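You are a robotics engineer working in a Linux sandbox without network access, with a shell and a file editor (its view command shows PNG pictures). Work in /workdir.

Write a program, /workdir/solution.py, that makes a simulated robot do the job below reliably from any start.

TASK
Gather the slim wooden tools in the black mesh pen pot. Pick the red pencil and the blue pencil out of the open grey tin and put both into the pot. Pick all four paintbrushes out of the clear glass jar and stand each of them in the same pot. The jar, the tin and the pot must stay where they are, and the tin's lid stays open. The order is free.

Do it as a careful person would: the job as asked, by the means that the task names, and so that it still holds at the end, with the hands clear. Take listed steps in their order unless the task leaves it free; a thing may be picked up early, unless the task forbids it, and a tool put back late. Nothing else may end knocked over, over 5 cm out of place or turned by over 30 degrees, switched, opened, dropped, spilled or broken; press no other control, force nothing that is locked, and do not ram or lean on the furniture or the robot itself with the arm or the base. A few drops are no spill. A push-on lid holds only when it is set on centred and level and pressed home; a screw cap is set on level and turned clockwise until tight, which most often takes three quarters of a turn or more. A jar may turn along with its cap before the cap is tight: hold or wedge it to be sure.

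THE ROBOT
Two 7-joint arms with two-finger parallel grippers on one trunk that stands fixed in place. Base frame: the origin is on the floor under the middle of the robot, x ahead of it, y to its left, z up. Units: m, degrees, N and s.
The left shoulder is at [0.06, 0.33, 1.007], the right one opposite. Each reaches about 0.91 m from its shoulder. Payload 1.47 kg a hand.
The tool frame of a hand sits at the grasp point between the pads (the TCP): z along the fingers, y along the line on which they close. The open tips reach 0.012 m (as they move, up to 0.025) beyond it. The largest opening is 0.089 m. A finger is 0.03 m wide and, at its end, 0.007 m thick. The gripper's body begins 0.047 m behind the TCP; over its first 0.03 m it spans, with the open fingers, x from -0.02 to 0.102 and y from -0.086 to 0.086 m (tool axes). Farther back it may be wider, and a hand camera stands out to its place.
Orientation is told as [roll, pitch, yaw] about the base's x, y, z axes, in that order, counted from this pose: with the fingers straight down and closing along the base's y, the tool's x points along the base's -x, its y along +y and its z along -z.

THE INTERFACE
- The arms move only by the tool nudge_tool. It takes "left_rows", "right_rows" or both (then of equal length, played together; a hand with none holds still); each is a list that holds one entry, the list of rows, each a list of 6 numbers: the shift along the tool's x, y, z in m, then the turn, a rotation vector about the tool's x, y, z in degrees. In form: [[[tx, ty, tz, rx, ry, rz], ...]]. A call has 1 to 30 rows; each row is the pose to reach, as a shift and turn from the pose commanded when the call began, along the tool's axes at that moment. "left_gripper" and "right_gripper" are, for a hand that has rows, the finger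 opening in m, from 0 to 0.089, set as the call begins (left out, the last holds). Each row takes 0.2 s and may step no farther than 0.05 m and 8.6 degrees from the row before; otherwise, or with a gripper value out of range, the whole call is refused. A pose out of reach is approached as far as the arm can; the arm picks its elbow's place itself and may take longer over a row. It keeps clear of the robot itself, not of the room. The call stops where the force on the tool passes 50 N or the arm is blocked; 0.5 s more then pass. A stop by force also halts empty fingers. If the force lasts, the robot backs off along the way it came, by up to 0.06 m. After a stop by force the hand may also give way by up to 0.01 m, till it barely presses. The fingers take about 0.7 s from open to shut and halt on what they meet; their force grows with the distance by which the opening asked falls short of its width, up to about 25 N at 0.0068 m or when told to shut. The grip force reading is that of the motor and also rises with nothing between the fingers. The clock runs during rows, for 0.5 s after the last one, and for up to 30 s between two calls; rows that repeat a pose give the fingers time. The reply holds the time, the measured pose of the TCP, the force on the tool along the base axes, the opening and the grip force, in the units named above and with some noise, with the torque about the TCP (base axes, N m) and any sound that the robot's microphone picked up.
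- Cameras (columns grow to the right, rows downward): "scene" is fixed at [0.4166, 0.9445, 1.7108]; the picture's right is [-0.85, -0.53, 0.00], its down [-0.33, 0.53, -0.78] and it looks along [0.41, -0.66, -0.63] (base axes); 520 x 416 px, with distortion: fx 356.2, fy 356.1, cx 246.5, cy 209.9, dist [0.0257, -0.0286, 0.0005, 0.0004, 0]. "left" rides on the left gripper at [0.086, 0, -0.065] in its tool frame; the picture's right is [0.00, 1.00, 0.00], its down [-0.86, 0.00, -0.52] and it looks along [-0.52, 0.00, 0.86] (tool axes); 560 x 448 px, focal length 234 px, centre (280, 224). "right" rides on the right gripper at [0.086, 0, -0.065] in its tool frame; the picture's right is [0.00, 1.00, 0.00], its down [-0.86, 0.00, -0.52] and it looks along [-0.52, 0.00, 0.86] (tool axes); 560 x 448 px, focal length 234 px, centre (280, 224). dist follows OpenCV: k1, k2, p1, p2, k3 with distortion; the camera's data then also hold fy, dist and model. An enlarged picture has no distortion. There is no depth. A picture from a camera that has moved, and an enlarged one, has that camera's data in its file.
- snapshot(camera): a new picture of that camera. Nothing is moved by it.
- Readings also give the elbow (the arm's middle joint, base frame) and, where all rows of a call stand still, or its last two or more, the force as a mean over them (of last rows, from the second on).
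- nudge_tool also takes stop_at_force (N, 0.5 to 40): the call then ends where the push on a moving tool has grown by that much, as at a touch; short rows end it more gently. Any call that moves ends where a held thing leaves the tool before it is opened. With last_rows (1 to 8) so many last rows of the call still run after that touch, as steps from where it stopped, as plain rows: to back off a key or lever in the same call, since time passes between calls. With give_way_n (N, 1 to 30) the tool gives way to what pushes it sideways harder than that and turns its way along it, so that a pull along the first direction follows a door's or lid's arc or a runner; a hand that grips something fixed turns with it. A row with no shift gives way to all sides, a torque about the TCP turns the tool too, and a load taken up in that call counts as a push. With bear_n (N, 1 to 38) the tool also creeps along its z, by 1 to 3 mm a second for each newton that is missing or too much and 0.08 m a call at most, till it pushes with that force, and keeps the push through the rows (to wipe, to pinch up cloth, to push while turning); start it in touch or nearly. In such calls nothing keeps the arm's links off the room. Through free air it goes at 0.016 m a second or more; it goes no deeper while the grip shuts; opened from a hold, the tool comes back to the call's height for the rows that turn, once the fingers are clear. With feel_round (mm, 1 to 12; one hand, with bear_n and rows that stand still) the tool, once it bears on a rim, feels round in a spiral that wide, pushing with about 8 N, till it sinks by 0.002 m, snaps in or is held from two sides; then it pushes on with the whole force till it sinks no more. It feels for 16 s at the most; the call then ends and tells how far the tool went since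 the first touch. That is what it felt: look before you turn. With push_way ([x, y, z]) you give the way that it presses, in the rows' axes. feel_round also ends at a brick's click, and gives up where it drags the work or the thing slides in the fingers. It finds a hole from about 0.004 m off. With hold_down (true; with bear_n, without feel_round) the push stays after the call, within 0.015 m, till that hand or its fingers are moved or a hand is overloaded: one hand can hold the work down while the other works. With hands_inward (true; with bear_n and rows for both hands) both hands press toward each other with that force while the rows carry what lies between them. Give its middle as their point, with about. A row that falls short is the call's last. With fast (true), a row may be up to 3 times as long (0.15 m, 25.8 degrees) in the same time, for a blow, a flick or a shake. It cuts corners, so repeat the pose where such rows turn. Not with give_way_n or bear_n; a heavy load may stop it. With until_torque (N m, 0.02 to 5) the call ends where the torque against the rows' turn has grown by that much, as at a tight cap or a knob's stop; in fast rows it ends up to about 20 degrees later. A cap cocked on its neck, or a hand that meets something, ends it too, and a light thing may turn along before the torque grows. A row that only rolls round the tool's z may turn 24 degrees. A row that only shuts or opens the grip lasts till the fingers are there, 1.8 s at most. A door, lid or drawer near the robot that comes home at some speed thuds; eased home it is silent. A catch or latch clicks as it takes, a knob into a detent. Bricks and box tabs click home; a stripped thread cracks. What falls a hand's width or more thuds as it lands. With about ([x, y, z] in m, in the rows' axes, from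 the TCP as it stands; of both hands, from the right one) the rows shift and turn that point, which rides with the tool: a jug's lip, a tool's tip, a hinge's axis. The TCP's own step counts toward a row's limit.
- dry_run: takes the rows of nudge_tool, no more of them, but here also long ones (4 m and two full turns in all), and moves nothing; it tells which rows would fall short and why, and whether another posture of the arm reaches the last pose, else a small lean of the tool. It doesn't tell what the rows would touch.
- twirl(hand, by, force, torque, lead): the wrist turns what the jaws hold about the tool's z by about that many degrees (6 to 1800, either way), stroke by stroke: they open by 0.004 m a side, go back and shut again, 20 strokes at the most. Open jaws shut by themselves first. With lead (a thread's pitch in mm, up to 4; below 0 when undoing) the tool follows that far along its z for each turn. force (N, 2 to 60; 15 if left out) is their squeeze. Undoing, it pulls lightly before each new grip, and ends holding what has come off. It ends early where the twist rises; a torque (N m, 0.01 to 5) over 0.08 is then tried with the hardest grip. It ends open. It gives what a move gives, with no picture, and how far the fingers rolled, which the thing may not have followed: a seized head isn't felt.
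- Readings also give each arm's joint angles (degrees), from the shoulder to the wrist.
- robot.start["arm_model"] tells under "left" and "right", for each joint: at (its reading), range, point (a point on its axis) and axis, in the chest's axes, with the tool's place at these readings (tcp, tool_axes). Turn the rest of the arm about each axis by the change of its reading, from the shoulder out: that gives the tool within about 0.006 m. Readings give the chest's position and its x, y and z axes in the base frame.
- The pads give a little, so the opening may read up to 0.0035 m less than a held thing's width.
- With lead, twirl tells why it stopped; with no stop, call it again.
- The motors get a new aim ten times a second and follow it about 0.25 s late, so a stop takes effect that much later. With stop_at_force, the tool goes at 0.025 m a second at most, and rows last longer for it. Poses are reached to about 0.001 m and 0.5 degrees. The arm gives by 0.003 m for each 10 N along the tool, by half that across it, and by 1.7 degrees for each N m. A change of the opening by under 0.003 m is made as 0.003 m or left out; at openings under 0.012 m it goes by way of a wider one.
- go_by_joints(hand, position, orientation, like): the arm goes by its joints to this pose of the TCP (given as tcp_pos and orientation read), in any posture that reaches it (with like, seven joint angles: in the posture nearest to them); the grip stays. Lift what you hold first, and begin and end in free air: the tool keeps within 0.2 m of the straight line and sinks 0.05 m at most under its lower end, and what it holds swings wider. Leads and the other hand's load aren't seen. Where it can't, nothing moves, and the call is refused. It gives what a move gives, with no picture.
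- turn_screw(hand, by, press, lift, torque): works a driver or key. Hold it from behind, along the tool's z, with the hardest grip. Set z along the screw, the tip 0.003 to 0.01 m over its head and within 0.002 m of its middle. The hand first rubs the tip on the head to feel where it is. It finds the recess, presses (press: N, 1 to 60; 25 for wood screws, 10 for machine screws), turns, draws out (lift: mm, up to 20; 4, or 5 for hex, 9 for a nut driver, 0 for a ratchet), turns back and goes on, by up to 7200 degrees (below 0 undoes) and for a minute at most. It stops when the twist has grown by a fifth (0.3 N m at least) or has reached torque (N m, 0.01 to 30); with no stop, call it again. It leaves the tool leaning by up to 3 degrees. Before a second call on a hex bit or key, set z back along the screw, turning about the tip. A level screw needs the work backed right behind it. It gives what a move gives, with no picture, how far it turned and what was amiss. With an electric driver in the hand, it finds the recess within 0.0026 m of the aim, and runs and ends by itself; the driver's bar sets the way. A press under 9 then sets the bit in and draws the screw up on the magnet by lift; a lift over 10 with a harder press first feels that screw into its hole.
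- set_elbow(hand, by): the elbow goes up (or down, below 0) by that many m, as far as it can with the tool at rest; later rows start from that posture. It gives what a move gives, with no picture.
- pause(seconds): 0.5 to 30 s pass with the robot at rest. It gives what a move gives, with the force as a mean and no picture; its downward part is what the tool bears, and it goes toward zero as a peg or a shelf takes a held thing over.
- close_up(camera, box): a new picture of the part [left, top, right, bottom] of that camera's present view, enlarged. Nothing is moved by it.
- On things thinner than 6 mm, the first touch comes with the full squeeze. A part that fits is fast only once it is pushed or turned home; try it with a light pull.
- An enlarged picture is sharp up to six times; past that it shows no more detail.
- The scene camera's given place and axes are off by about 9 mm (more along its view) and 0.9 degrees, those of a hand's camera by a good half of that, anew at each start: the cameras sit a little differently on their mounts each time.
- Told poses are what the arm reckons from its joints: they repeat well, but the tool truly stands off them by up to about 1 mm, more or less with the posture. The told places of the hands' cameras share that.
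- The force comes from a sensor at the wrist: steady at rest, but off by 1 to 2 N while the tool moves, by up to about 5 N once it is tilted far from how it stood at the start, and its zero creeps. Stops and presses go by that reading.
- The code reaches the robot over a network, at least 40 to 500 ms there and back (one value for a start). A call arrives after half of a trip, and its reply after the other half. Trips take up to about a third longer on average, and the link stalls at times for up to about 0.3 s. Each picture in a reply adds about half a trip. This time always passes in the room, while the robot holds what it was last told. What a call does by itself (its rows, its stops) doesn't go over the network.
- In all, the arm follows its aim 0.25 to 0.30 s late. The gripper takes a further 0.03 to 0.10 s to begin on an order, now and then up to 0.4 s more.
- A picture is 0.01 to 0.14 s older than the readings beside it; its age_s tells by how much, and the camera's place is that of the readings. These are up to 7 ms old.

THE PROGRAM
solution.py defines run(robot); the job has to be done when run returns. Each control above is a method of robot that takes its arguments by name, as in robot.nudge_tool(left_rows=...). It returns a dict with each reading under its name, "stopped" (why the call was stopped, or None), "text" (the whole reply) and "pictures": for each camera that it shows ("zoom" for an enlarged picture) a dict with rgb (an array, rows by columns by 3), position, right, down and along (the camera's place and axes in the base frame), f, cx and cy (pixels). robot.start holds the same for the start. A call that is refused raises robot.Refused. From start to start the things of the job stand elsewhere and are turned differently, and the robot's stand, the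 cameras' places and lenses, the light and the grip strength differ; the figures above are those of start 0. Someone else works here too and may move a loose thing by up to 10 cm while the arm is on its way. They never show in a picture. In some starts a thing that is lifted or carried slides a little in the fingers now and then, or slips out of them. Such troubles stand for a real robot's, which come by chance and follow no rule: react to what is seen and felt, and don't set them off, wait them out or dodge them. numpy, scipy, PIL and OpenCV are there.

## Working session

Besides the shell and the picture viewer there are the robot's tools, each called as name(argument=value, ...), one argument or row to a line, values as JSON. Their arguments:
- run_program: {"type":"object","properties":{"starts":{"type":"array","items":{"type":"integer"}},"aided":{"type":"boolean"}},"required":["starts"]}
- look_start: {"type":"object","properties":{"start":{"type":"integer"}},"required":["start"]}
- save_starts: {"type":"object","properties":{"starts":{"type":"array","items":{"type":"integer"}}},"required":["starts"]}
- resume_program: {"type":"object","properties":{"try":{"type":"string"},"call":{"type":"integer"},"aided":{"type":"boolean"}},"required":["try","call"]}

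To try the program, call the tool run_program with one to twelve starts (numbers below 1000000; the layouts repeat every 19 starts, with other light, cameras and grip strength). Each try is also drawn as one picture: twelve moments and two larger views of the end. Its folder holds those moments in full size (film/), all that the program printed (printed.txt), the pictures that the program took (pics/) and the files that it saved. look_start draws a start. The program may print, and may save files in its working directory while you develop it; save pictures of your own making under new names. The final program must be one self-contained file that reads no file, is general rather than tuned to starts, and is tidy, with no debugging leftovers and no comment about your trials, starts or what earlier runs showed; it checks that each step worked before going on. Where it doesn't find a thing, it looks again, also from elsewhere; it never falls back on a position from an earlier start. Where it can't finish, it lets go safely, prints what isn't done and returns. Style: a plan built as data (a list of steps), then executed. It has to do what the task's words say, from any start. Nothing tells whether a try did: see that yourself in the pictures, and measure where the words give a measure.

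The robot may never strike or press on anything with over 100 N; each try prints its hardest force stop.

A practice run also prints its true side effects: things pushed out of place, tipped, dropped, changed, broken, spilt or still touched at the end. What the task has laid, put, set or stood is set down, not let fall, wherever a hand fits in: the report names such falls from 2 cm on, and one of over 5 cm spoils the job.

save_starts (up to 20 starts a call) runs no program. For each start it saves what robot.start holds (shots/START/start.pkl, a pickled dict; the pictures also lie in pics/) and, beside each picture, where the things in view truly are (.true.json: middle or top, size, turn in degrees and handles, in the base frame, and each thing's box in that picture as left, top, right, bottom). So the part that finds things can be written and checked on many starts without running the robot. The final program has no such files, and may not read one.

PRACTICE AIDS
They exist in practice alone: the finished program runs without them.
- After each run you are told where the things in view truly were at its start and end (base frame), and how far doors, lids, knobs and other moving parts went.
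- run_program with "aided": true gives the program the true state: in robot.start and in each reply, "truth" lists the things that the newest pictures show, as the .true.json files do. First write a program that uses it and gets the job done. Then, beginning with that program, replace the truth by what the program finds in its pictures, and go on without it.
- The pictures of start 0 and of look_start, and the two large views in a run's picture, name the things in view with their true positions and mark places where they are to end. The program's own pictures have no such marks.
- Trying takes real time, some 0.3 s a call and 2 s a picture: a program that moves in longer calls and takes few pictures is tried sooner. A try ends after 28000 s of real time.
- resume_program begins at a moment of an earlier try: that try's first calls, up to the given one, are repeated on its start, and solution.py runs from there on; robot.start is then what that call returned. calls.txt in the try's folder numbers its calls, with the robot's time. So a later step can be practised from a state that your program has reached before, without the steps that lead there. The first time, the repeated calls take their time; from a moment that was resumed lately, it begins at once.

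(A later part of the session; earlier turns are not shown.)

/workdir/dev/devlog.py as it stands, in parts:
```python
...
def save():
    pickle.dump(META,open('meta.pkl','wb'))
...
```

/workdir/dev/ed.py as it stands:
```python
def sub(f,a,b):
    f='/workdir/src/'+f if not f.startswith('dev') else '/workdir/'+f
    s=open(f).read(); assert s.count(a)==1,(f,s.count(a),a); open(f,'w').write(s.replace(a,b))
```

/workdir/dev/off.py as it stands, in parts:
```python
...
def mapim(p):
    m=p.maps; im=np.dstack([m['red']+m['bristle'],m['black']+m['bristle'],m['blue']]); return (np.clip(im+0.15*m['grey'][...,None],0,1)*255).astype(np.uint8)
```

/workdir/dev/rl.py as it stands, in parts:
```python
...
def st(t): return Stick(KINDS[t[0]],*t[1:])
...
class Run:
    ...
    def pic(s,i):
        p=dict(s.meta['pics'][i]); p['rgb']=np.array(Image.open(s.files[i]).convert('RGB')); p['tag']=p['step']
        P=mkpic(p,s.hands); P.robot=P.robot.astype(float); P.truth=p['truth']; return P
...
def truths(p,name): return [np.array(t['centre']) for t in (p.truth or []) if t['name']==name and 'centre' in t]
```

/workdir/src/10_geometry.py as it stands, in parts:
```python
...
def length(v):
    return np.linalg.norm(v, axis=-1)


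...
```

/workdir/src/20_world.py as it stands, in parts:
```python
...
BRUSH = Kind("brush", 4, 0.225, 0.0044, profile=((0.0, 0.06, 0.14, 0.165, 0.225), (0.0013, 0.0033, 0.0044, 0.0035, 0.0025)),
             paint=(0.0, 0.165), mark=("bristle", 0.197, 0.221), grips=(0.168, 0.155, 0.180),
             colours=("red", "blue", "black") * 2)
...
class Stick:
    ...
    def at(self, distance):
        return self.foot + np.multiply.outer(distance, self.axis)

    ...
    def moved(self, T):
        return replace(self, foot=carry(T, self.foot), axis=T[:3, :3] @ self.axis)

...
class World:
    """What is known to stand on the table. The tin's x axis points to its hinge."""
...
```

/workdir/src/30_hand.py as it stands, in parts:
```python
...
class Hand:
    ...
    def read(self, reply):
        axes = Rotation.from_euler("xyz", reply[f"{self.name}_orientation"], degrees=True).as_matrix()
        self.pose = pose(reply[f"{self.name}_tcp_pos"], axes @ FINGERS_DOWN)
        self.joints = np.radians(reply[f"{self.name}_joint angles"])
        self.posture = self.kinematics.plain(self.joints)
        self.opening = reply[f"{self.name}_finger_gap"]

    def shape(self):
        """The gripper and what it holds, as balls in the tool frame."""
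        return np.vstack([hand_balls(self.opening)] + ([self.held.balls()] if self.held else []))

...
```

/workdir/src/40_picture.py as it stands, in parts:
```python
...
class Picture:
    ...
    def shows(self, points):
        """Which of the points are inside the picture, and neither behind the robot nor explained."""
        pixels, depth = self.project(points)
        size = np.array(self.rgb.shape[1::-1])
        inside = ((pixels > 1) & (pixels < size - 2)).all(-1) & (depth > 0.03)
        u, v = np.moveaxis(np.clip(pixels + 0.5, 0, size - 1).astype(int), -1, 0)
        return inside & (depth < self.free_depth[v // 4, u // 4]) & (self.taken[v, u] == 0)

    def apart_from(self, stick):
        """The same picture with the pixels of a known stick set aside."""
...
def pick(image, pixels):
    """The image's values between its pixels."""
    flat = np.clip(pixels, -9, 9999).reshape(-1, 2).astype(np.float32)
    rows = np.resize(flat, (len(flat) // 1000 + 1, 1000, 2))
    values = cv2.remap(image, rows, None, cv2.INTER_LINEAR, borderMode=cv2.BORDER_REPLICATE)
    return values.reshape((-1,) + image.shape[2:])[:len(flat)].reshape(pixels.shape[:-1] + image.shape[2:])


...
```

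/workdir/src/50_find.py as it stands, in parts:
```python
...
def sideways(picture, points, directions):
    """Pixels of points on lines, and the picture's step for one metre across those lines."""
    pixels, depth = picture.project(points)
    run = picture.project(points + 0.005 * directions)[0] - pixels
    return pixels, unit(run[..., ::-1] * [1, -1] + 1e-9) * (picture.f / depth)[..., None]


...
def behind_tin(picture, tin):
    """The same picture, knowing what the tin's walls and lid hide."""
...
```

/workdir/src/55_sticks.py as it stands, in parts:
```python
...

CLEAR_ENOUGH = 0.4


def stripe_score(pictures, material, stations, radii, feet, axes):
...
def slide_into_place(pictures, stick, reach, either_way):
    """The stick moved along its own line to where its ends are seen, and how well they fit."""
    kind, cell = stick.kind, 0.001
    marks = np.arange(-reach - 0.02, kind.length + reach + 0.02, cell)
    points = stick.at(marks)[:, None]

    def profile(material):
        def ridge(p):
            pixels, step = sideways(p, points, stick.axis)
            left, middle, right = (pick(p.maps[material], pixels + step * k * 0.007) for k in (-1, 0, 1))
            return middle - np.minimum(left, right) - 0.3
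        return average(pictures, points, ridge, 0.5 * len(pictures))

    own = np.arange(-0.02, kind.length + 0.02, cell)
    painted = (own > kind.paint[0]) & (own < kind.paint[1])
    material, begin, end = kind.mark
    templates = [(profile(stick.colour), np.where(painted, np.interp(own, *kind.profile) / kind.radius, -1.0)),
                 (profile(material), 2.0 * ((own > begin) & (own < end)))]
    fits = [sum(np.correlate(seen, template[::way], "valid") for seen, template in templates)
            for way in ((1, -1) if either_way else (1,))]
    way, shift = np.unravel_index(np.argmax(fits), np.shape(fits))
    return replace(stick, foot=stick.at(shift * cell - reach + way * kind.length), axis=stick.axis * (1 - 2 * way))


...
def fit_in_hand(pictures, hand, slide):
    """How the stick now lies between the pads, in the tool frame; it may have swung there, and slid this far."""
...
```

```bash
cd /workdir; cat src/40_picture.py; cat dev/t_ld.py dev/rl.py dev/ed.py dev/build.sh dev/sl.sh
```

```text
# ---------------------------------------------------------------- pictures

def camera_pose(data):
    return frame(data["position"], data["down"], data["along"])


def smooth(image, sigma):
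    return cv2.GaussianBlur(image, (0, 0), sigma)


class Picture:
    """A hand camera's picture, which knows where the robot itself is in the way."""

    def __init__(self, data, hand, distance):
        self.rgb, self.hand, self.range = data["rgb"], hand, distance
        self.told = camera_pose(data)
        self.f, self.centre = data["f"], np.array([data["cx"], data["cy"]]) - 0.5
        self.taken = np.zeros(self.rgb.shape[:2], np.uint8)
        self.robot = np.vstack([placed([hand.pose], hand_balls(hand.opening))[0],
                                placed([hand.other.pose], hand_balls(hand.other.opening))[0],
                                arm_balls(hand.other.kinematics, hand.other.posture[None])[0]])
        log("picture", self)

    @property
    def camera(self):
        return self.told @ self.hand.mount_error

    def project(self, points):
        """Pixels of the points, and their distances along the view."""
        camera = self.camera
        seen = (points - camera[:3, 3]) @ camera[:3, :3]
        depth = np.maximum(seen[..., 2], 1e-3)
        return self.f * seen[..., :2] / depth[..., None] + self.centre, depth

    def rays(self, pixels):
        """Lines of sight in the camera's own axes, scaled to unit depth."""
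        flat = (pixels - self.centre) / self.f
        return np.concatenate([flat, np.ones_like(flat[..., :1])], -1)

    def coarse_rays(self):
        height, width = self.rgb.shape[:2]
        return self.rays(np.stack(np.meshgrid(np.arange(0, width, 4), np.arange(0, height, 4)), -1) + 1.5)

    @cached_property
    def free_depth(self):
        """How far each coarse pixel sees before it meets the robot."""
        sight = unit(self.coarse_rays())
        depth = np.full(sight.shape[:2], 9.0)
        for centre, radius in zip(carry(np.linalg.inv(self.camera), self.robot[:, :3]), self.robot[:, 3] + 0.002):
            far = length(centre)
            if far > radius + 0.012:
                covered = sight @ centre > np.sqrt(far ** 2 - radius ** 2)
                depth[covered] = np.minimum(depth[covered], (far - radius / 2) * sight[covered, 2])
        return depth

    def shows(self, points):
        """Which of the points are inside the picture, and neither behind the robot nor explained."""
        pixels, depth = self.project(points)
        size = np.array(self.rgb.shape[1::-1])
        inside = ((pixels > 1) & (pixels < size - 2)).all(-1) & (depth > 0.03)
        u, v = np.moveaxis(np.clip(pixels + 0.5, 0, size - 1).astype(int), -1, 0)
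        return inside & (depth < self.free_depth[v // 4, u // 4]) & (self.taken[v, u] == 0)

    def apart_from(self, stick):
        """The same picture with the pixels of a known stick set aside."""
        maps, rest, cover = self.maps, copy.copy(self), np.zeros_like(self.taken)
        along = line(0.0, stick.kind.length, 0.001)
        pixels, depth = self.project(stick.at(along))
        radii = (np.interp(along, *stick.kind.profile) + 0.001) * self.f / np.maximum(depth, 0.03) + 0.5
        for pixel, radius in zip(np.clip(pixels, -999, 9999).round().astype(int), radii.round().astype(int)):
            cv2.circle(cover, pixel.tolist(), int(radius), 1, -1)
        rest.taken, rest.maps = self.taken | cover, {**maps, stick.colour: maps[stick.colour] * (1 - cover)}
        return rest

    def sample(self, image, points):
        return pick(image, self.project(points)[0])

    @cached_property
    def logs(self):
        """Logarithms of the linear colours."""
        return smooth(2.2 * np.log((self.rgb.astype(np.float32) + 8) / 263), 0.7)

    def thin(self, feature, low, high):
        """From 0 to 1, how far a feature stands out in lines no wider than a tool."""
        size = 2 * int(0.010 * self.f / self.range) + 3
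        disc = cv2.getStructuringElement(cv2.MORPH_ELLIPSE, (size, size))
        return ramp(cv2.morphologyEx(feature, cv2.MORPH_TOPHAT, disc), low, high)

    @cached_property
    def maps(self):
        """From 0 to 1, how much each pixel looks like each material."""
        red, green, blue = np.moveaxis(self.logs - self.hand.cast, 2, 0)
        maps = {"red": self.thin(np.maximum(np.minimum(red - 2 * green + blue, red - green), 0), 0.2, 0.8),
                "blue": self.thin(np.maximum(np.minimum(blue - green, blue - red + 0.6), -0.1), 0.18, 0.5),
                "dark": self.thin(-red, 0.4, 1.4),
                "bristle": self.thin(np.maximum(2 * green - red - blue, 0), 0.15, 0.6),
                "grey": 1 - ramp(np.abs(red - green) + np.abs(green - blue), 0.5, 1.0)}
        painted = cv2.dilate(np.maximum(maps["red"], maps["blue"]), np.ones((3, 3)))
        maps["black"] = maps["dark"] * (1 - painted) * (1 - ramp(red - blue, 0.9, 1.5))
        return maps


def ramp(values, low, high):
    return np.clip((values - low) / (high - low), 0, 1)


def pick(image, pixels):
    """The image's values between its pixels."""
    flat = np.clip(pixels, -9, 9999).reshape(-1, 2).astype(np.float32)
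    rows = np.resize(flat, (len(flat) // 1000 + 1, 1000, 2))
    values = cv2.remap(image, rows, None, cv2.INTER_LINEAR, borderMode=cv2.BORDER_REPLICATE)
    return values.reshape((-1,) + image.shape[2:])[:len(flat)].reshape(pixels.shape[:-1] + image.shape[2:])


# ---------------------------------------------------------------- the table and the cameras' true mounts

BENCH = (0.40, 1.10), (-0.60, 0.60)
WOOD_TINT = 0.8


def plan_grid(height, cell, area=BENCH):
    return lattice(np.arange(*area[0], cell), np.arange(*area[1], cell), [height])[:, :, 0]


def grain_from_above(picture, grid, fine, coarse):
    """The pattern on a level grid as this picture shows it, and where it shows it well."""
    grey = picture.sample(picture.logs.mean(2), grid)
    valid = picture.shows(grid) & (length(grid - picture.camera[:3, 3]) < 0.75)
    return smooth(grey, fine) - smooth(grey, coarse), valid


def rough_table_height(pictures):
    """The height at which the pictures agree best about the table's pattern."""
    def agreement(height):
        views = [grain_from_above(p, plan_grid(height, 0.005), 1.5, 6) for p in pictures]
        signs = np.array([np.tanh(grain / 0.05) * valid for grain, valid in views])
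        return (signs.sum(0) ** 2 - (signs ** 2).sum(0)).sum() / (signs ** 2).sum()
    return max(np.arange(0.66, 0.96, 0.01), key=agreement)


def peak_offset(a, b, c):
    return 0.5 * (a - c) / min(a - 2 * b + c, -1e-9)


def table_matches(pictures, height, reach):
    """Pairs of rays to the same spot of the table: (picture, ray, picture, ray)."""
    cell, half = 0.0015, 16
    grid = plan_grid(height, cell)
    views = [grain_from_above(p, grid, 0.8, 7) for p in pictures]
    span = half + int(reach / cell)
    inner = [ndimage.minimum_filter(valid, 2 * half + 9) for _, valid in views]
    spots = list(itertools.product(range(span, grid.shape[0] - span, 30), range(span, grid.shape[1] - span, 30)))
    matches = []
    for (a, b), (i, j) in itertools.product(itertools.combinations(range(len(pictures)), 2), spots):
        if not (inner[a][i, j] and inner[b][i, j]):
            continue
        patch = views[a][0][i - half:i + half + 1, j - half:j + half + 1]
        fit = cv2.matchTemplate(views[b][0][i - span:i + span + 1, j - span:j + span + 1], patch, cv2.TM_CCOEFF_NORMED)
        u, v = np.unravel_index(fit.argmax(), fit.shape)
        if fit[u, v] < 0.75 or min(u, v) < 2 or max(u, v) > len(fit) - 3:
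            continue
        around = fit[u - 2:u + 3, v - 2:v + 3].copy()
        around[1:4, 1:4] = 0
        if around.max() > fit[u, v] - 0.03:
            continue
        shift = np.array([u + peak_offset(*fit[u - 1:u + 2, v]), v + peak_offset(*fit[u, v - 1:v + 2])]) - span + half
        there = grid[i, j] + np.r_[shift * cell, 0]
        matches.append((a, pictures[a].rays(pictures[a].project(grid[i, j])[0]),
                        b, pictures[b].rays(pictures[b].project(there)[0])))
    return matches


def calibrate(hands, pictures):
    """Corrects the cameras' mounts until all pictures agree about the table; returns its height."""
    spread = np.tile([0.004, 0.004, 0.008] + [0.5] * 3, len(hands))
    guess = np.r_[np.zeros(len(spread)), rough_table_height(pictures)]

    def adopt(values):
        for hand, error in zip(hands, (values[:-1] * spread).reshape(-1, 6)):
            hand.mount_error = stepped(np.eye(4), error)

    def misfit(values):
        adopt(values)
        cameras = np.array([p.camera for p in pictures])
        spots = []
        for index, rays in ((first, first_rays), (second, second_rays)):
            origin, sight = cameras[index, :3, 3], np.einsum("nij,nj->ni", cameras[index, :3, :3], rays)
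            spots.append(origin + sight * ((values[-1] - origin[:, 2]) / sight[:, 2])[:, None])
        return np.r_[(spots[0] - spots[1])[:, :2].ravel() / 0.001, values[:-1]]

    for reach, tolerances in ((0.030, (8, 2)), (0.009, (1,))):
        matches = table_matches(pictures, guess[-1], reach)
        if len(matches) < 60:
            raise Trouble("the table's pattern is not recognised")
        first, first_rays, second, second_rays = (np.array(column) for column in zip(*matches))
        for tolerance in tolerances:
            guess = optimize.least_squares(misfit, guess, loss="cauchy", f_scale=tolerance, x_scale="jac").x
        adopt(guess)
    log("calibration", guess, misfit(guess), spread)
    return guess[-1]


def colour_cast(pictures, table):
    """The tint of a camera, from how the table's wood looks in its pictures."""
    grid = plan_grid(table, 0.01, ((0.55, 0.85), (-0.45, 0.45)))
    red, green, blue = np.vstack([p.sample(p.logs, grid)[p.shows(grid)] for p in pictures]).T
    return np.float32([np.median(red - green) - WOOD_TINT, 0, WOOD_TINT - np.median(green - blue)])
exec(open('/workdir/dev/rl.py').read())
r=Run(sys.argv[1]); ims=[]
for e in r.events:
    if e['what']=='load' and e['pic'] in map(int,sys.argv[2:]):
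        for p in r.pics(e['pic']-2,e['pic'])[:1]:
            im=p.rgb.copy(); s=st(e['found'][0]).moved(e['pose'])
            for d,c in((0,(0,255,0)),(0.165,(255,255,0)),(0.197,(0,255,255)),(0.225,(0,255,0))):
                u=p.project(s.at(d)[None])[0][0]; cv2.line(im,(int(u[0])+8,int(u[1])),(int(u[0])+22,int(u[1])),c,1)
            ims.append(im)
Image.fromarray(np.hstack(ims)).save('/workdir/dev/m.png')
# loader for dev runs with meta.pkl
exec(open('/workdir/dev/off.py').read())
from PIL import Image
KINDS={'pencil':PENCIL,'brush':BRUSH}
def st(t): return Stick(KINDS[t[0]],*t[1:])
mm=lambda v:np.round(1000*np.asarray(v,float)).astype(int).tolist()
def sdesc(s): return '%s %.2f foot%s mid%s lean %.0f to %.0f'%(s.name,s.score,mm(s.foot),mm(s.middle),angle_between(s.axis,UP),azimuth_of(s.axis))
class Run:
    def __init__(s,d):
        s.d=d; s.meta=pickle.load(open(d+'/meta.pkl','rb')); s.events=s.meta['events']; s.table=s.meta['table']
        s.files=[f for f in sorted(glob.glob(d+'/pics/*.png'),key=lambda f:int(os.path.basename(f).split('_')[0])) if not os.path.basename(f).startswith('000_')]
        s.hands={}
        for n,(m,c) in s.meta['hands'].items():
            h=FH(n); h.mount_error=m; h.cast=c; s.hands[n]=h
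    def pic(s,i):
        p=dict(s.meta['pics'][i]); p['rgb']=np.array(Image.open(s.files[i]).convert('RGB')); p['tag']=p['step']
        P=mkpic(p,s.hands); P.robot=P.robot.astype(float); P.truth=p['truth']; return P
    def pics(s,a,b): return [s.pic(i) for i in range(a,b)]
def truths(p,name): return [np.array(t['centre']) for t in (p.truth or []) if t['name']==name and 'centre' in t]
def sub(f,a,b):
    f='/workdir/src/'+f if not f.startswith('dev') else '/workdir/'+f
    s=open(f).read(); assert s.count(a)==1,(f,s.count(a),a); open(f,'w').write(s.replace(a,b))
#!/bin/bash
# dev build (with logging) or "final" build
cd /workdir
join(){ for f in "$@"; do cat $f; printf '\n\n'; done; }
if [ "$1" = final ]; then
  join src/*.py | grep -vE '^\s*log\(' | python3 -c "
import sys,re
s=sys.stdin.read(); s=re.sub(r'\n{4,}','\n\n\n',s); print(s.rstrip())" > solution.py
else
  join src/00_head.py dev/devlog.py $(ls src/*.py | tail -n +2) dev/devtail.py > solution.py
fi
python3 -m py_compile solution.py && wc -l solution.py
for d in "$@"; do echo "## $d $(tail -1 $d/log.txt)"; grep -E '^==|FORCED|TROUBLE|around|stroke|left the' $d/log.txt | sed -E 's/\(real.*//; s/foot\[[0-9, -]*\] //; s/seen in around/ ar/; s/ +/ /g; s/ lean / l/; s/play.*left the tool.*/REAL SLIP/' | awk '{if($0==p)n++; else {if(n)printf " x%d",n+1; n=0; if(/^==/)printf "\n"; printf " |%s",$0}; p=$0}' | cut -c1-${W:-700}; echo; done
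```

```bash
cd /workdir; cat dev/devlog.py | cut -c1-220; cat dev/off.py; grep -n "def average" -A12 src/50_find.py; grep -n "def behind_tin" -A16 src/50_find.py; cat dev/t_st.py | cut -c1-200
```

```text
import pickle, time, atexit
LOGF=open('log.txt','w'); T0=time.time(); META={'pics':[],'events':[]}; TRUTH={}; CTX={'step':''}
def note(*a):
    print(*a,file=LOGF); LOGF.flush()
def mm(v): return np.round(1000*np.asarray(v,float)).astype(int).tolist()
def sdesc(s): return '%s %.2f foot%s mid%s lean %.0f to %.0f'%(s.name,s.score,mm(s.foot),mm(s.middle),angle_between(s.axis,UP),azimuth_of(s.axis))
def hdesc(h):
    grip=-h.foot[0]/h.axis[0]; return 'grip %.1f slant %.1f way %d depth %.1f'%(1000*grip,-np.degrees(np.arcsin(h.axis[2])),np.sign(h.axis[0]),1000*(fingertip(0.008)-h.at(grip)[2]))
def rdesc(g):
    z=g.pose[:3,2]
    return '%s c=%.1f at %s head %.0f down %.0f q=%s | %s | %s'%(g.hand.name,g.cost,mm(g.pose[:3,3]),azimuth_of(z),-np.degrees(np.arcsin(z[2])),np.degrees(g.posture).round().astype(int).tolist(),hdesc(g.held),sdesc(g.sti
def truth():
    t=TRUTH.get('now')
    if t: note('      truth',' '.join('%s%s%s'%(x['name'].split()[-1],mm(x.get('centre',x.get('top'))),x.get('tilt','')) for x in t if x['name'] in('pencil','art brush','pen pot','brush jar','cash tin')))
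def plain(s): return (s.kind.name,s.colour,s.foot,s.axis,s.score)
def save():
    pickle.dump(META,open('meta.pkl','wb'))
def log(what,*a):
    if what=='play':
        hand,reply,goal=a
        m=step_between(goal,hand.pose)
        extra=' '.join(l for l in reply['text'].split('\n') if 'sound' in l.lower() or 'hear' in l.lower())
        note('    play',hand.name[0],'t=%.1f'%reply['time_s'],mm(reply[hand.name+'_tcp_pos']),'miss %.1f %.1f'%(1000*length(m[:3]),length(m[3:])),'gap',hand.opening,'F',reply[hand.name+'_wrist_force'],np.round(reply[hand
    elif what=='unwound': note('  UNWOUND'); log('play',*a)
    elif what=='picture':
        p=a[0]; h=p.hand
        if not getattr(h.robot,'_wrapped',False):
            pass
        META['pics'].append(dict(hand=h.name,told=p.told,f=p.f,centre=p.centre,robot=p.robot.astype(np.float32),range=p.range,tool=h.pose,opening=h.opening,step=CTX['step'],truth=TRUTH.get('now')))
    elif what=='step':
        CTX['step']=a[0]; note('== %s (real %.0f s, pic %d)'%(a[0],time.time()-T0,len(META['pics']))); CTX['job']=a[1]
    elif what=='survey':
        table,pot,ps,jar,js,tin,ts=a
        note('  survey table %.4f pot %s %.2f bunch %s %.3f tin %s %.2f'%(table,mm(pot),ps,mm(jar),js,None if tin is None else mm(tin[:3,3]),ts))
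        META['table']=table; META['hands']={h.name:(h.mount_error,h.cast) for h in CTX['job'].hands}
    elif what=='vessel':
        note('  vessel',a[0].__name__,mm(a[1]),'%.2f'%a[2],'pic',len(META['pics']))
    elif what=='sticks':
        for s in a[1]: note('  seen in',a[0],sdesc(s))
        truth()
        w=CTX['job'].world
        META['events'].append(dict(what=a[0],pic=len(META['pics']),n=CTX.get('n'),found=[plain(s) for s in a[1]],known=[plain(s) for s in w.sticks],pot=w.pot,jar=w.jar,tin=w.tin)); save()
    elif what in('grasp','placing'):
        note(' ',what,rdesc(a[0]),'(real %.0f)'%(time.time()-T0))
    elif what=='raking': note('  raking',a[0].hand.name,'%.1f'%a[0].cost,mm(a[0].pose[:3,3]),np.degrees(a[0].posture).round().tolist())
    elif what=='aim':
        note('  aim %.2f side %.1f along %.1f'%(a[0].score,1000*a[1],1000*a[2]),'pic',len(META['pics']))
    elif what=='load':
        hand,held,base,c=a
        note('  load',hdesc(held),'|',sdesc(held.moved(hand.pose)),'| pot',mm(base),'%.2f'%c,'pic',len(META['pics'])); truth()
        w=CTX['job'].world
        META['events'].append(dict(what='load',pic=len(META['pics']),hand=hand.name,pose=hand.pose,opening=hand.opening,before=plain(hand.held),found=[plain(held)],known=[plain(s) for s in w.sticks],pot=base,jar=w.jar,ti
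    elif what=='noroute':
        hand,w,goal=a
        META['events'].append(dict(what='noroute',pic=len(META['pics']),hand=hand.name,goal=goal,known=[plain(s) for s in w.sticks],pot=w.pot,jar=w.jar,tin=w.tin,table=w.table,
            hands={h.name:(h.aim,h.posture,h.opening,h.held and plain(h.held)) for h in (hand,hand.other)})); save()
    elif what=='looked': CTX['n']=len(a[0])
    elif what in('calibration','fit'): pass
    else: note(' ',what,*a)
class Spy:
    def __init__(s,r): s._r=r; s.start=r.start; s.Refused=r.Refused
    def __getattr__(s,n):
        f=getattr(s._r,n)
        def g(**k):
            out=f(**k)
            if out.get('pictures') and 'truth' in out: TRUTH['now']=out['truth']
            if n in('nudge_tool','set_elbow'):
                odd=[l for l in out['text'].split('\n') if not l.startswith(('time_s','left','right','chest','stopped','truth'))]
                if n=='set_elbow': note('    ELBOW',round(k['by'],3))
                if odd: note('    TEXT',' / '.join(odd)[:300])
            return out
        return g
import glob,pickle,time,sys,json,os,types
sys.path.insert(0,'/workdir/dev')
for f in sorted(glob.glob('/workdir/src/*.py')): exec(compile(open(f).read(),f,'exec'))
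from montage import montage
np.set_printoptions(precision=4,suppress=True,linewidth=170)
LAST={}
STATS=[]
def log(what,*a):
    LAST[what]=a
    if what=='fit': STATS.append(a)
def note(*a): pass
class FH:
    def __init__(s,n): s.name=n; s.mount_error=np.eye(4)
def mkpic(p,hands):
    P=Picture.__new__(Picture); P.rgb=p['rgb']; P.hand=hands[p['hand']]; P.told=p['told']; P.f=p['f']; P.centre=p['centre']; P.robot=p['robot']; P.tag=p['tag']; P.taken=np.zeros(P.rgb.shape[:2],np.uint8); P.range=p.get('range',0.4 if p['tag']=='survey' else 0.35); P.tool=p['tool']; P.opening=p['opening']; return P
def load(d,cal=True):
    data=pickle.load(open(d+'/data.pkl','rb'))
    hands={n:FH(n) for n in('left','right')}
    pics=[mkpic(p,hands) for p in data['pics']]
    tr={}
    for t in data['truth']+data['truth2']:
        c=t.get('centre',t.get('top'))
        tr.setdefault(t['name'],set()).add(tuple(c[:2]) if t['name']=='pen pot' else tuple(c))
    tr={k:np.array(sorted(v)) for k,v in tr.items()}
    table=None
    if cal:
        f=d+'/cal.pkl'
        if not os.path.exists(f):
            table=calibrate(list(hands.values()),[p for p in pics if p.tag=='survey'])
            pickle.dump((table,{n:h.mount_error for n,h in hands.items()}),open(f,'wb'))
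        table,m=pickle.load(open(f,'rb'))
        for n in m: hands[n].mount_error=m[n]
        for n,h in hands.items(): h.cast=colour_cast([p for p in pics if p.tag=='survey' and p.hand is h],table)
    return hands,pics,tr,table
DIRS=['runs/004_start0']+sorted(glob.glob('runs/005_start*'),key=lambda s:int(s.split('start')[1]))

def draw(p,sticks=(),pts=None,im=None):
    im=p.rgb.copy() if im is None else im
    for s in sticks:
        col={'red':(255,0,255),'blue':(0,255,255),'black':(255,255,0)}[s.colour]
        uv=p.project(s.at(np.array([0,s.kind.paint[0],s.kind.paint[1],s.kind.length])))[0]
        uv=np.clip(uv,-2000,2000)
        cv2.line(im,tuple((uv[0]*16).astype(int)),tuple((uv[3]*16).astype(int)),col,1,cv2.LINE_AA,4)
        for q in uv: cv2.circle(im,tuple((q*16).astype(int)),40,col,1,cv2.LINE_AA,4)
    if pts is not None:
        for q in p.project(pts)[0].reshape(-1,2):
            if 0<=q[0]<im.shape[1]-1 and 0<=q[1]<im.shape[0]-1: im[int(q[1]+.5),int(q[0]+.5)]=(0,255,0)
    return im
def mapim(p):
    m=p.maps; im=np.dstack([m['red']+m['bristle'],m['black']+m['bristle'],m['blue']]); return (np.clip(im+0.15*m['grey'][...,None],0,1)*255).astype(np.uint8)
18:def average(pictures, points, measure, least=1.0):
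19-    """Mean of a measure over sets of points in all the pictures that show them.
20-
21-    A set that is shown less than `least` times over counts as nothing for the rest."""
22-    shown = np.array([p.shows(points) for p in pictures])
23-    total = (np.array([measure(p) for p in pictures]) * shown).sum((0, -1))
24-    return total / np.maximum(shown.sum((0, -1)), least * points.shape[-2])
25-
26-
27-def rim_score(pictures, bases, radius, height, margin):
28-    """How well a dark ring shows at the top of a vessel standing on each base."""
29-    inner, rim, outer = (bases[:, None] + ring(UP * height, r, 32) for r in radius + np.array([-margin, 0, margin]))
30-
148:def behind_tin(picture, tin):
149-    """The same picture, knowing what the tin's walls and lid hide."""
150-    walls = [(tin @ frame(middle + UP * TIN_HEIGHT / 2, UP, middle), [half, TIN_HEIGHT / 2])
151-             for middle, half in itertools.chain(*[[(np.array([k * TIN_DEPTH / 2, 0, 0]), TIN_WIDTH / 2),
152-                                                    (np.array([0, k * TIN_WIDTH / 2, 0]), TIN_DEPTH / 2)] for k in (-1, 1)])]
153-    lid = lid_pose(tin) @ frame([LID_THICKNESS, 0, 0], UP, [1, 0, 0]), [LID_WIDTH / 2, LID_DEPTH / 2]
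154-    rest, rays = copy.copy(picture), picture.coarse_rays()
155-    rest.free_depth = picture.free_depth
156-    for plate, half in walls + [lid]:
157-        T = np.linalg.inv(plate) @ picture.camera
158-        sight = rays @ T[:3, :3].T
159-        depth = -T[2, 3] / (sight[..., 2] + 1e-12)
160-        hit = (depth > 0) & (np.abs(T[:2, 3] + depth[..., None] * sight[..., :2]) < half).all(-1)
161-        rest.free_depth = np.where(hit, np.minimum(rest.free_depth, depth + 0.003), rest.free_depth)
162-    return rest
exec(open('/workdir/dev/rl.py').read())
exec(open('/workdir/dev/t_g.py').read().split("if __name__")[0].split('\n',1)[1])
import time
def world_at(d,k=-1):
    r=Run(d); e=[e for e in r.events if e['what']=='around' and e['found']][k]
    s=st(e['found'][0]); return World(r.table,e['pot'],e['jar'],e['tin'],tuple(st(x) for x in e['known'])+(s,)),s
if __name__=='__main__':
  hands=mkhands(0)
  for d,k in (('runs/022_start38',-1),('runs/022_start41',3),('runs/022_start40',-1)):
    w,s=world_at(d,k); print(d,sdesc(s),'pot',mm(w.pot),'jar',mm(w.jar),'tin',mm(w.tin[:3,3]))
    for grip in line(0.02,s.kind.paint[1],0.02):
        o=list(grasp_poses(w,s,grip)); g=grasps(hands,w,s,[grip])
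        print('  grip',mm(grip),mm(s.at(grip)),'poses',len(o),'reached',len(g),'lift',sum(can_lift(w,x) for x in g), desc(g[0]) if g else '', mm(way_out(w,s)))
    print('  roll',mm(into_the_open(w,s)))
```

```bash
cd /workdir; nproc; cat > dev/t_fh.py <<'EOF'
exec(open('/workdir/dev/rl.py').read())
from multiprocessing import Pool
def cases(d):
    r=Run(d); out=[]; k=0; prev=None
    for e in r.events:
        if e['what']!='load': k=0; continue
        slide=(0.05,0.015,0.0)[min(k,2)]; k+=1
        if slide!=0.05: continue
        p=r.pic(e['pic']-2); p=behind_tin(p,e['tin'])
        h=types.SimpleNamespace(held=st(e['before']),pose=e['pose'],opening=e['opening'])
        name='art brush' if h.held.kind is BRUSH else 'pencil'
        tr=truths(r.pic(e['pic']-1),name)+truths(r.pic(e['pic']-2),name)
        if not tr: continue
        w=World(r.table,e['pot'],e['jar'],e['tin'],tuple(st(x) for x in e['known']))
        res=[]
        for v in VARIANTS:
            s=v(p,h,w,slide).moved(h.pose); t=min(tr,key=lambda t:length(t-s.middle))
            d_=s.middle-t; a=d_@s.axis; res.append((1000*a,1000*length(d_-a*s.axis),s.score))
        out.append((d,e['pic'],s.name,res))
    return out
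def v0(p,h,w,slide): return fit_in_hand([p],h,slide)
def v1(p,h,w,slide):
    for s in w.sticks: p=p.apart_from(s)
    return fit_in_hand([p],h,slide)
VARIANTS=[v0,v1]
if __name__=='__main__':
    ds=[d for a in sys.argv[1:] for d in sorted(glob.glob('runs/%s_start*'%a)) if os.path.exists(d+'/meta.pkl')]
    with Pool(os.cpu_count()) as P: allr=sum(P.map(cases,ds),[])
    print(len(allr))
    for kind in('pencil','brush'):
        A=np.array([x[3] for x in allr if kind in x[2]])
        print(kind,len(A),'median along',np.median(A[:,:,0],0),'bad',(np.abs(A[:,:,0]-np.median(A[:,:,0],0))>6).sum(0),'side p90',np.percentile(A[:,:,1],90,axis=0),'score min',A[:,:,2].min(0))
    for x in allr:
        if np.abs(np.array(x[3])[:,0]).max()>7: print(x[0],x[1],x[2],np.round(x[3],1).tolist())
EOF
time python3 dev/t_fh.py 027 023 2>&1 | tail -40
```

```text
2
139
pencil 43 median along [0.7555 0.7555] bad [0 0] side p90 [2.9309 2.9309] score min [0.8091 0.8091]
brush 96 median along [-0.3044  0.107 ] bad [14 15] side p90 [3.1357 3.2214] score min [0.7225 0.4293]
runs/027_start57 56 red brush [[-31.3, 1.0, 1.0], [-5.9, 0.7, 1.0]]
runs/027_start57 66 red brush [[-10.2, 1.9, 1.0], [-5.2, 1.6, 1.0]]
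runs/027_start58 56 red brush [[-12.9, 1.7, 1.0], [-2.9, 1.6, 1.0]]
runs/027_start59 72 black brush [[-12.6, 2.3, 0.9], [-12.6, 2.3, 0.9]]
runs/027_start60 88 blue brush [[-12.2, 4.5, 1.1], [-12.2, 4.5, 1.1]]
runs/027_start62 113 red brush [[-10.5, 1.6, 1.0], [-10.5, 1.6, 1.0]]
runs/027_start63 72 red brush [[-0.4, 1.5, 1.0], [-12.4, 1.3, 1.0]]
runs/027_start64 104 red brush [[-1.0, 1.1, 1.2], [23.2, 1.9, 0.4]]
runs/027_start65 72 black brush [[-11.6, 0.7, 0.9], [-11.6, 0.7, 0.9]]
runs/027_start66 56 red brush [[1.4, 0.3, 1.0], [-9.2, 1.6, 1.0]]
runs/027_start67 56 red brush [[-13.0, 2.4, 1.0], [-12.4, 2.1, 1.0]]
runs/023_start47 122 blue brush [[-1.8, 3.2, 1.0], [11.9, 4.2, 1.0]]
runs/023_start47 207 red brush [[-12.2, 2.7, 1.2], [5.1, 2.0, 1.1]]
runs/023_start49 144 blue brush [[-17.4, 3.5, 0.9], [-18.4, 4.0, 1.0]]
runs/023_start49 149 blue brush [[-9.4, 3.1, 0.9], [-9.4, 3.1, 0.9]]
runs/023_start52 103 red brush [[-11.8, 3.3, 0.9], [-11.8, 3.3, 0.9]]
runs/023_start53 372 red brush [[-78.2, 2.7, 0.7], [-1.2, 0.5, 1.2]]
runs/023_start53 377 red brush [[-11.2, 0.9, 1.0], [-11.2, 0.9, 1.0]]
runs/023_start54 135 blue brush [[-1.5, 2.5, 1.0], [13.8, 2.5, 1.0]]
real	0m12.445s
user	0m20.785s
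sys	0m0.800s
```

```bash
cd /workdir; cat > dev/t_pf.py <<'EOF'
exec(open('/workdir/dev/rl.py').read())
ims=[]
for a in sys.argv[1:]:
    d,pic=a.split(':'); r=Run('runs/'+d); e=[e for e in r.events if e['what']=='load' and e['pic']==int(pic)][0]
    p=behind_tin(r.pic(e['pic']-2),e['tin']); s=st(e['found'][0]).moved(e['pose'])
    tr=truths(r.pic(e['pic']-1),'art brush')+truths(r.pic(e['pic']-2),'art brush'); t=min(tr,key=lambda t:length(t-s.middle))
    s=replace(s,foot=s.at((t-s.middle)@s.axis))
    marks=np.arange(-0.04,0.265,0.0005); pts=s.at(marks)[:,None]
    pixels,step=sideways(p,pts,s.axis); offs=np.arange(-0.015,0.015,0.0005)[None,:,None]
    px=pixels+step*offs
    rgb=pick(p.rgb,px); sh=p.shows(pts)[:,0]
    m=pick(mapim(p),px)
    bar=np.zeros((len(marks),8,3),np.uint8); bar[sh]=(0,255,0)
    for k in(0,0.165,0.197,0.221,0.225): bar[np.abs(marks-k).argmin()]=(255,0,255)
    ims+=[rgb,bar,m,np.full((len(marks),6,3),255,np.uint8)]
Image.fromarray(np.hstack(ims)[::-1]).save('/workdir/dev/m.png')
EOF
python3 dev/t_pf.py 027_start57:56 027_start58:56 027_start59:72 027_start60:88 027_start62:113 027_start65:72 027_start67:56 027_start63:72 023_start49:144
```

```text
(no output)
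```

View /workdir/dev/m.png

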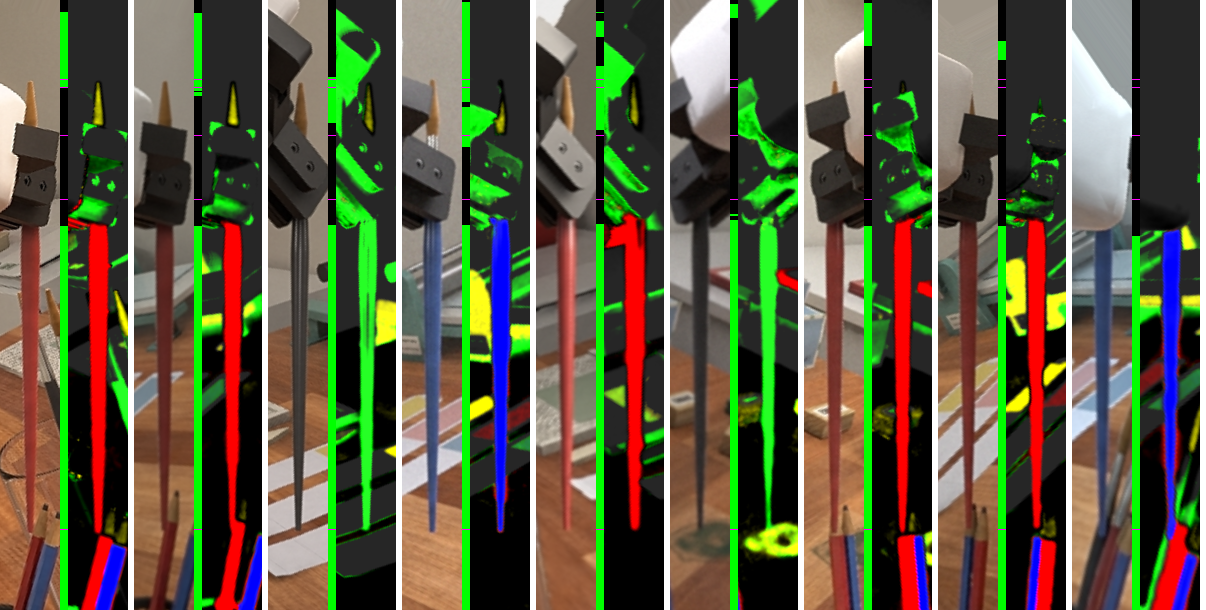

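```bash
cd /workdir; ls dev/*.py | tr '\n' ' '; python3 - <<'EOF'
exec(open('/workdir/dev/ed.py').read())
sub('55_sticks.py','''np.where(painted, np.interp(own, *kind.profile) / kind.radius, -1.0))''','''np.where(painted, 1.0 if OPT['flat'] else np.interp(own, *kind.profile) / kind.radius, -1.0))''')
sub('55_sticks.py','''    way, shift = np.unravel_index(np.argmax(fits), np.shape(fits))''','''    fits = np.array(fits); fits -= OPT['prior'] * np.abs(np.arange(fits.shape[1]) - reach / cell) * (not either_way)
    way, shift = np.unravel_index(np.argmax(fits), np.shape(fits))''')
sub('55_sticks.py','''CLEAR_ENOUGH = 0.4
''','''CLEAR_ENOUGH = 0.4
OPT = dict(flat=0, prior=0.0)
''')
sub('dev/t_fh.py','''VARIANTS=[v0,v1]''','''def mk(flat,prior,mask):
    def v(p,h,w,slide):
        OPT.update(flat=flat,prior=prior)
        for s in w.sticks:
            if mask and s.colour==h.held.colour: p=p.apart_from(s)
        return fit_in_hand([p],h,slide)
    return v
VARIANTS=[mk(1,0,0),mk(1,0,1),mk(1,0.1,1),mk(1,0.2,1)]''')
EOF
python3 dev/t_fh.py 027 023 026 025 024 022 021 2>&1 | tail -30
```

```text
dev/base.py dev/bench.py dev/collect.py dev/devlog.py dev/devtail.py dev/ed.py dev/geom.py dev/montage.py dev/off.py dev/rl.py dev/short.py dev/show.py dev/slides.py dev/t_cal.py dev/t_drop.py dev/t_f.py dev/t_fh.py dev/t_g.py dev/t_jar.py dev/t_kin.py dev/t_ld.py dev/t_nr.py dev/t_p.py dev/t_path.py dev/t_pf.py dev/t_pot.py dev/t_rake.py dev/t_s.py dev/t_st.py dev/t_tin.py dev/t_up.py dev/t_v.py dev/twin.py dev/v0.py dev/x_rake.py dev/x_slip.py dev/x_tw.py dev/x_tw2.py multiprocessing.pool.RemoteTraceback: 
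"""
Traceback (most recent call last):
  File "/workdir/dev/t_fh.py", line 4, in cases
    r=Run(d); out=[]; k=0; prev=None
  File "<string>", line 10, in __init__
KeyError: 'table'
"""

The above exception was the direct cause of the following exception:

Traceback (most recent call last):
  File "/workdir/dev/t_fh.py", line 35, in <module>
    with Pool(os.cpu_count()) as P: allr=sum(P.map(cases,ds),[])
                                             ~~~~~^^^^^^^^^^
KeyError: 'table'
```

```bash
cd /workdir; python3 - <<'EOF'
exec(open('/workdir/dev/ed.py').read())
sub('dev/t_fh.py',"    r=Run(d); out=[]; k=0; prev=None\n","    try: r=Run(d)\n    except KeyError: return []\n    out=[]; k=0; prev=None\n")
EOF
python3 dev/t_fh.py 027 023 022 021 014 2>&1 | tail -30; cat dev/t_jar.py dev/t_pot.py | cut -c1-240
```

```text
254
pencil 80 median along [0.7479 0.7479 0.8216 0.847 ] bad [0 0 0 0] side p90 [2.3768 2.3768 2.3768 2.3768] score min [0.8022 0.8022 0.8022 0.8022]
brush 174 median along [0.0538 0.3085 0.2186 0.2186] bad [12  8  9  7] side p90 [2.9927 2.9927 2.9062 3.0328] score min [0.7225 0.8104 0.8335 0.8335]
runs/027_start57 56 red brush [[-31.3, 1.0, 1.0], [-0.2, 0.7, 1.0], [-0.2, 0.7, 1.0], [-0.2, 0.7, 1.0]]
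runs/027_start58 56 red brush [[-12.9, 1.7, 1.0], [-6.9, 1.7, 1.0], [-5.9, 1.6, 1.1], [-1.9, 1.8, 1.1]]
runs/027_start62 97 blue brush [[14.2, 4.7, 0.9], [14.2, 4.7, 0.9], [13.2, 5.2, 0.9], [13.2, 5.2, 0.9]]
runs/027_start65 72 black brush [[-7.6, 0.7, 0.9], [-7.6, 0.7, 0.9], [-7.6, 0.7, 0.9], [-7.6, 0.7, 0.9]]
runs/027_start67 56 red brush [[-13.0, 2.4, 1.0], [13.6, 2.3, 1.0], [13.6, 2.3, 1.0], [13.6, 2.3, 1.0]]
runs/023_start53 372 red brush [[-78.2, 2.7, 0.7], [-1.2, 0.5, 1.2], [-1.2, 0.5, 1.2], [-1.2, 0.5, 1.2]]
runs/022_start38 90 black brush [[12.5, 3.0, 1.0], [12.5, 3.0, 1.0], [3.5, 2.4, 0.9], [2.5, 1.4, 1.0]]
runs/022_start38 94 black brush [[10.0, 2.5, 1.0], [10.0, 2.5, 1.0], [10.0, 2.5, 1.0], [9.1, 3.7, 1.0]]
runs/022_start44 125 red brush [[-12.8, 1.8, 1.3], [0.3, 1.6, 1.2], [-0.7, 1.8, 1.3], [-0.7, 1.8, 1.3]]
runs/014_start28 56 red brush [[-14.9, 2.1, 0.9], [-14.9, 2.1, 0.9], [-14.9, 2.1, 0.9], [-14.9, 2.1, 0.9]]
runs/014_start29 56 red brush [[-13.5, 1.8, 1.0], [5.5, 1.8, 1.0], [5.5, 1.8, 1.0], [5.5, 1.8, 1.0]]
runs/014_start32 104 red brush [[-5.3, 1.9, 1.3], [-9.3, 1.9, 1.3], [-9.3, 1.9, 1.3], [-9.3, 1.9, 1.3]]
exec(open('/workdir/dev/rl.py').read())
exec(open('/workdir/dev/t_g.py').read().split("if __name__")[0].split('\n',1)[1])
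d=sys.argv[1]; r=Run(d); k=int(d.split('start')[1])%19; hands=mkhands(k)
for e in r.events:
    if e['what']=='jar' and (len(sys.argv)<3 or str(e['pic']) in sys.argv[2:]):
        found=[st(t) for t in e['found']]
        w=World(r.table,e['pot'],e['jar'],e['tin'],tuple(st(t) for t in e['known'])+tuple(found))
        found=[s for s in found if w.in_jar(s)]
        print('pic',e['pic'],[(s.colour,mm(s.at(.168)-w.jar)) for s in found])
        for give in ([],):
            t0=time.time(); g=best_grasp(hands,w,found,give)
            print('   give',give,'%.0fs'%(time.time()-t0),g and (g.stick.colour,hdesc(g.held),desc(g),'pinch %.1f'%pinching(w.without(g.stick),g.pose[None])[0],'room %.1f'%(1000*w.without(g.stick).room(placed([g.pose],hand_balls(WIDE)),Fals
exec(open('/workdir/dev/rl.py').read())
def head(pictures,stick,a,b,mat='bristle'):
    pts=stick.at(np.linspace(a,b,10))[None]
    return average(pictures,pts,lambda p:p.sample(p.maps[mat],pts))[0]
def looks(r,what):
    for e in r.events:
        if e['what']==what:
            b=e['pic']; a=b-1
            hand=r.meta['pics'][b-2]['hand']
            a=b-4
            yield e,r.pics(a,b)
if __name__=='__main__':
  for d in sys.argv[1:]:
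    r=Run(d)
    for e,pics in looks(r,'pot'):
        tr=[(n,c) for n in('pencil','art brush') for c in truths(pics[-2],n) if length((c-e['pot'])[:2])<0.06]
        if len(tr)<2: continue
        t0=time.time()
        pics=[behind_tin(p,e['tin']) for p in pics]
        found=find_sticks(pics,column(e['pot'],0.085,0.03,0.19),sorts(PENCIL,BRUSH))
        print(d,e['pic'],'true',len(tr),'%.0fs'%(time.time()-t0))
        for s in found:
            n,c=min(tr,key=lambda t:length(np.cross(t[1]-s.foot,s.axis)))
            print('   ',sdesc(s),'|',n[-6:],'off %.1f along %.1f'%(1000*length(np.cross(c-s.foot,s.axis)),1000*(s.middle-c)@s.axis),'head %.2f cone %.2f'%(head(pics,s,.199,.217),head(pics,s,.160,.168)))
```

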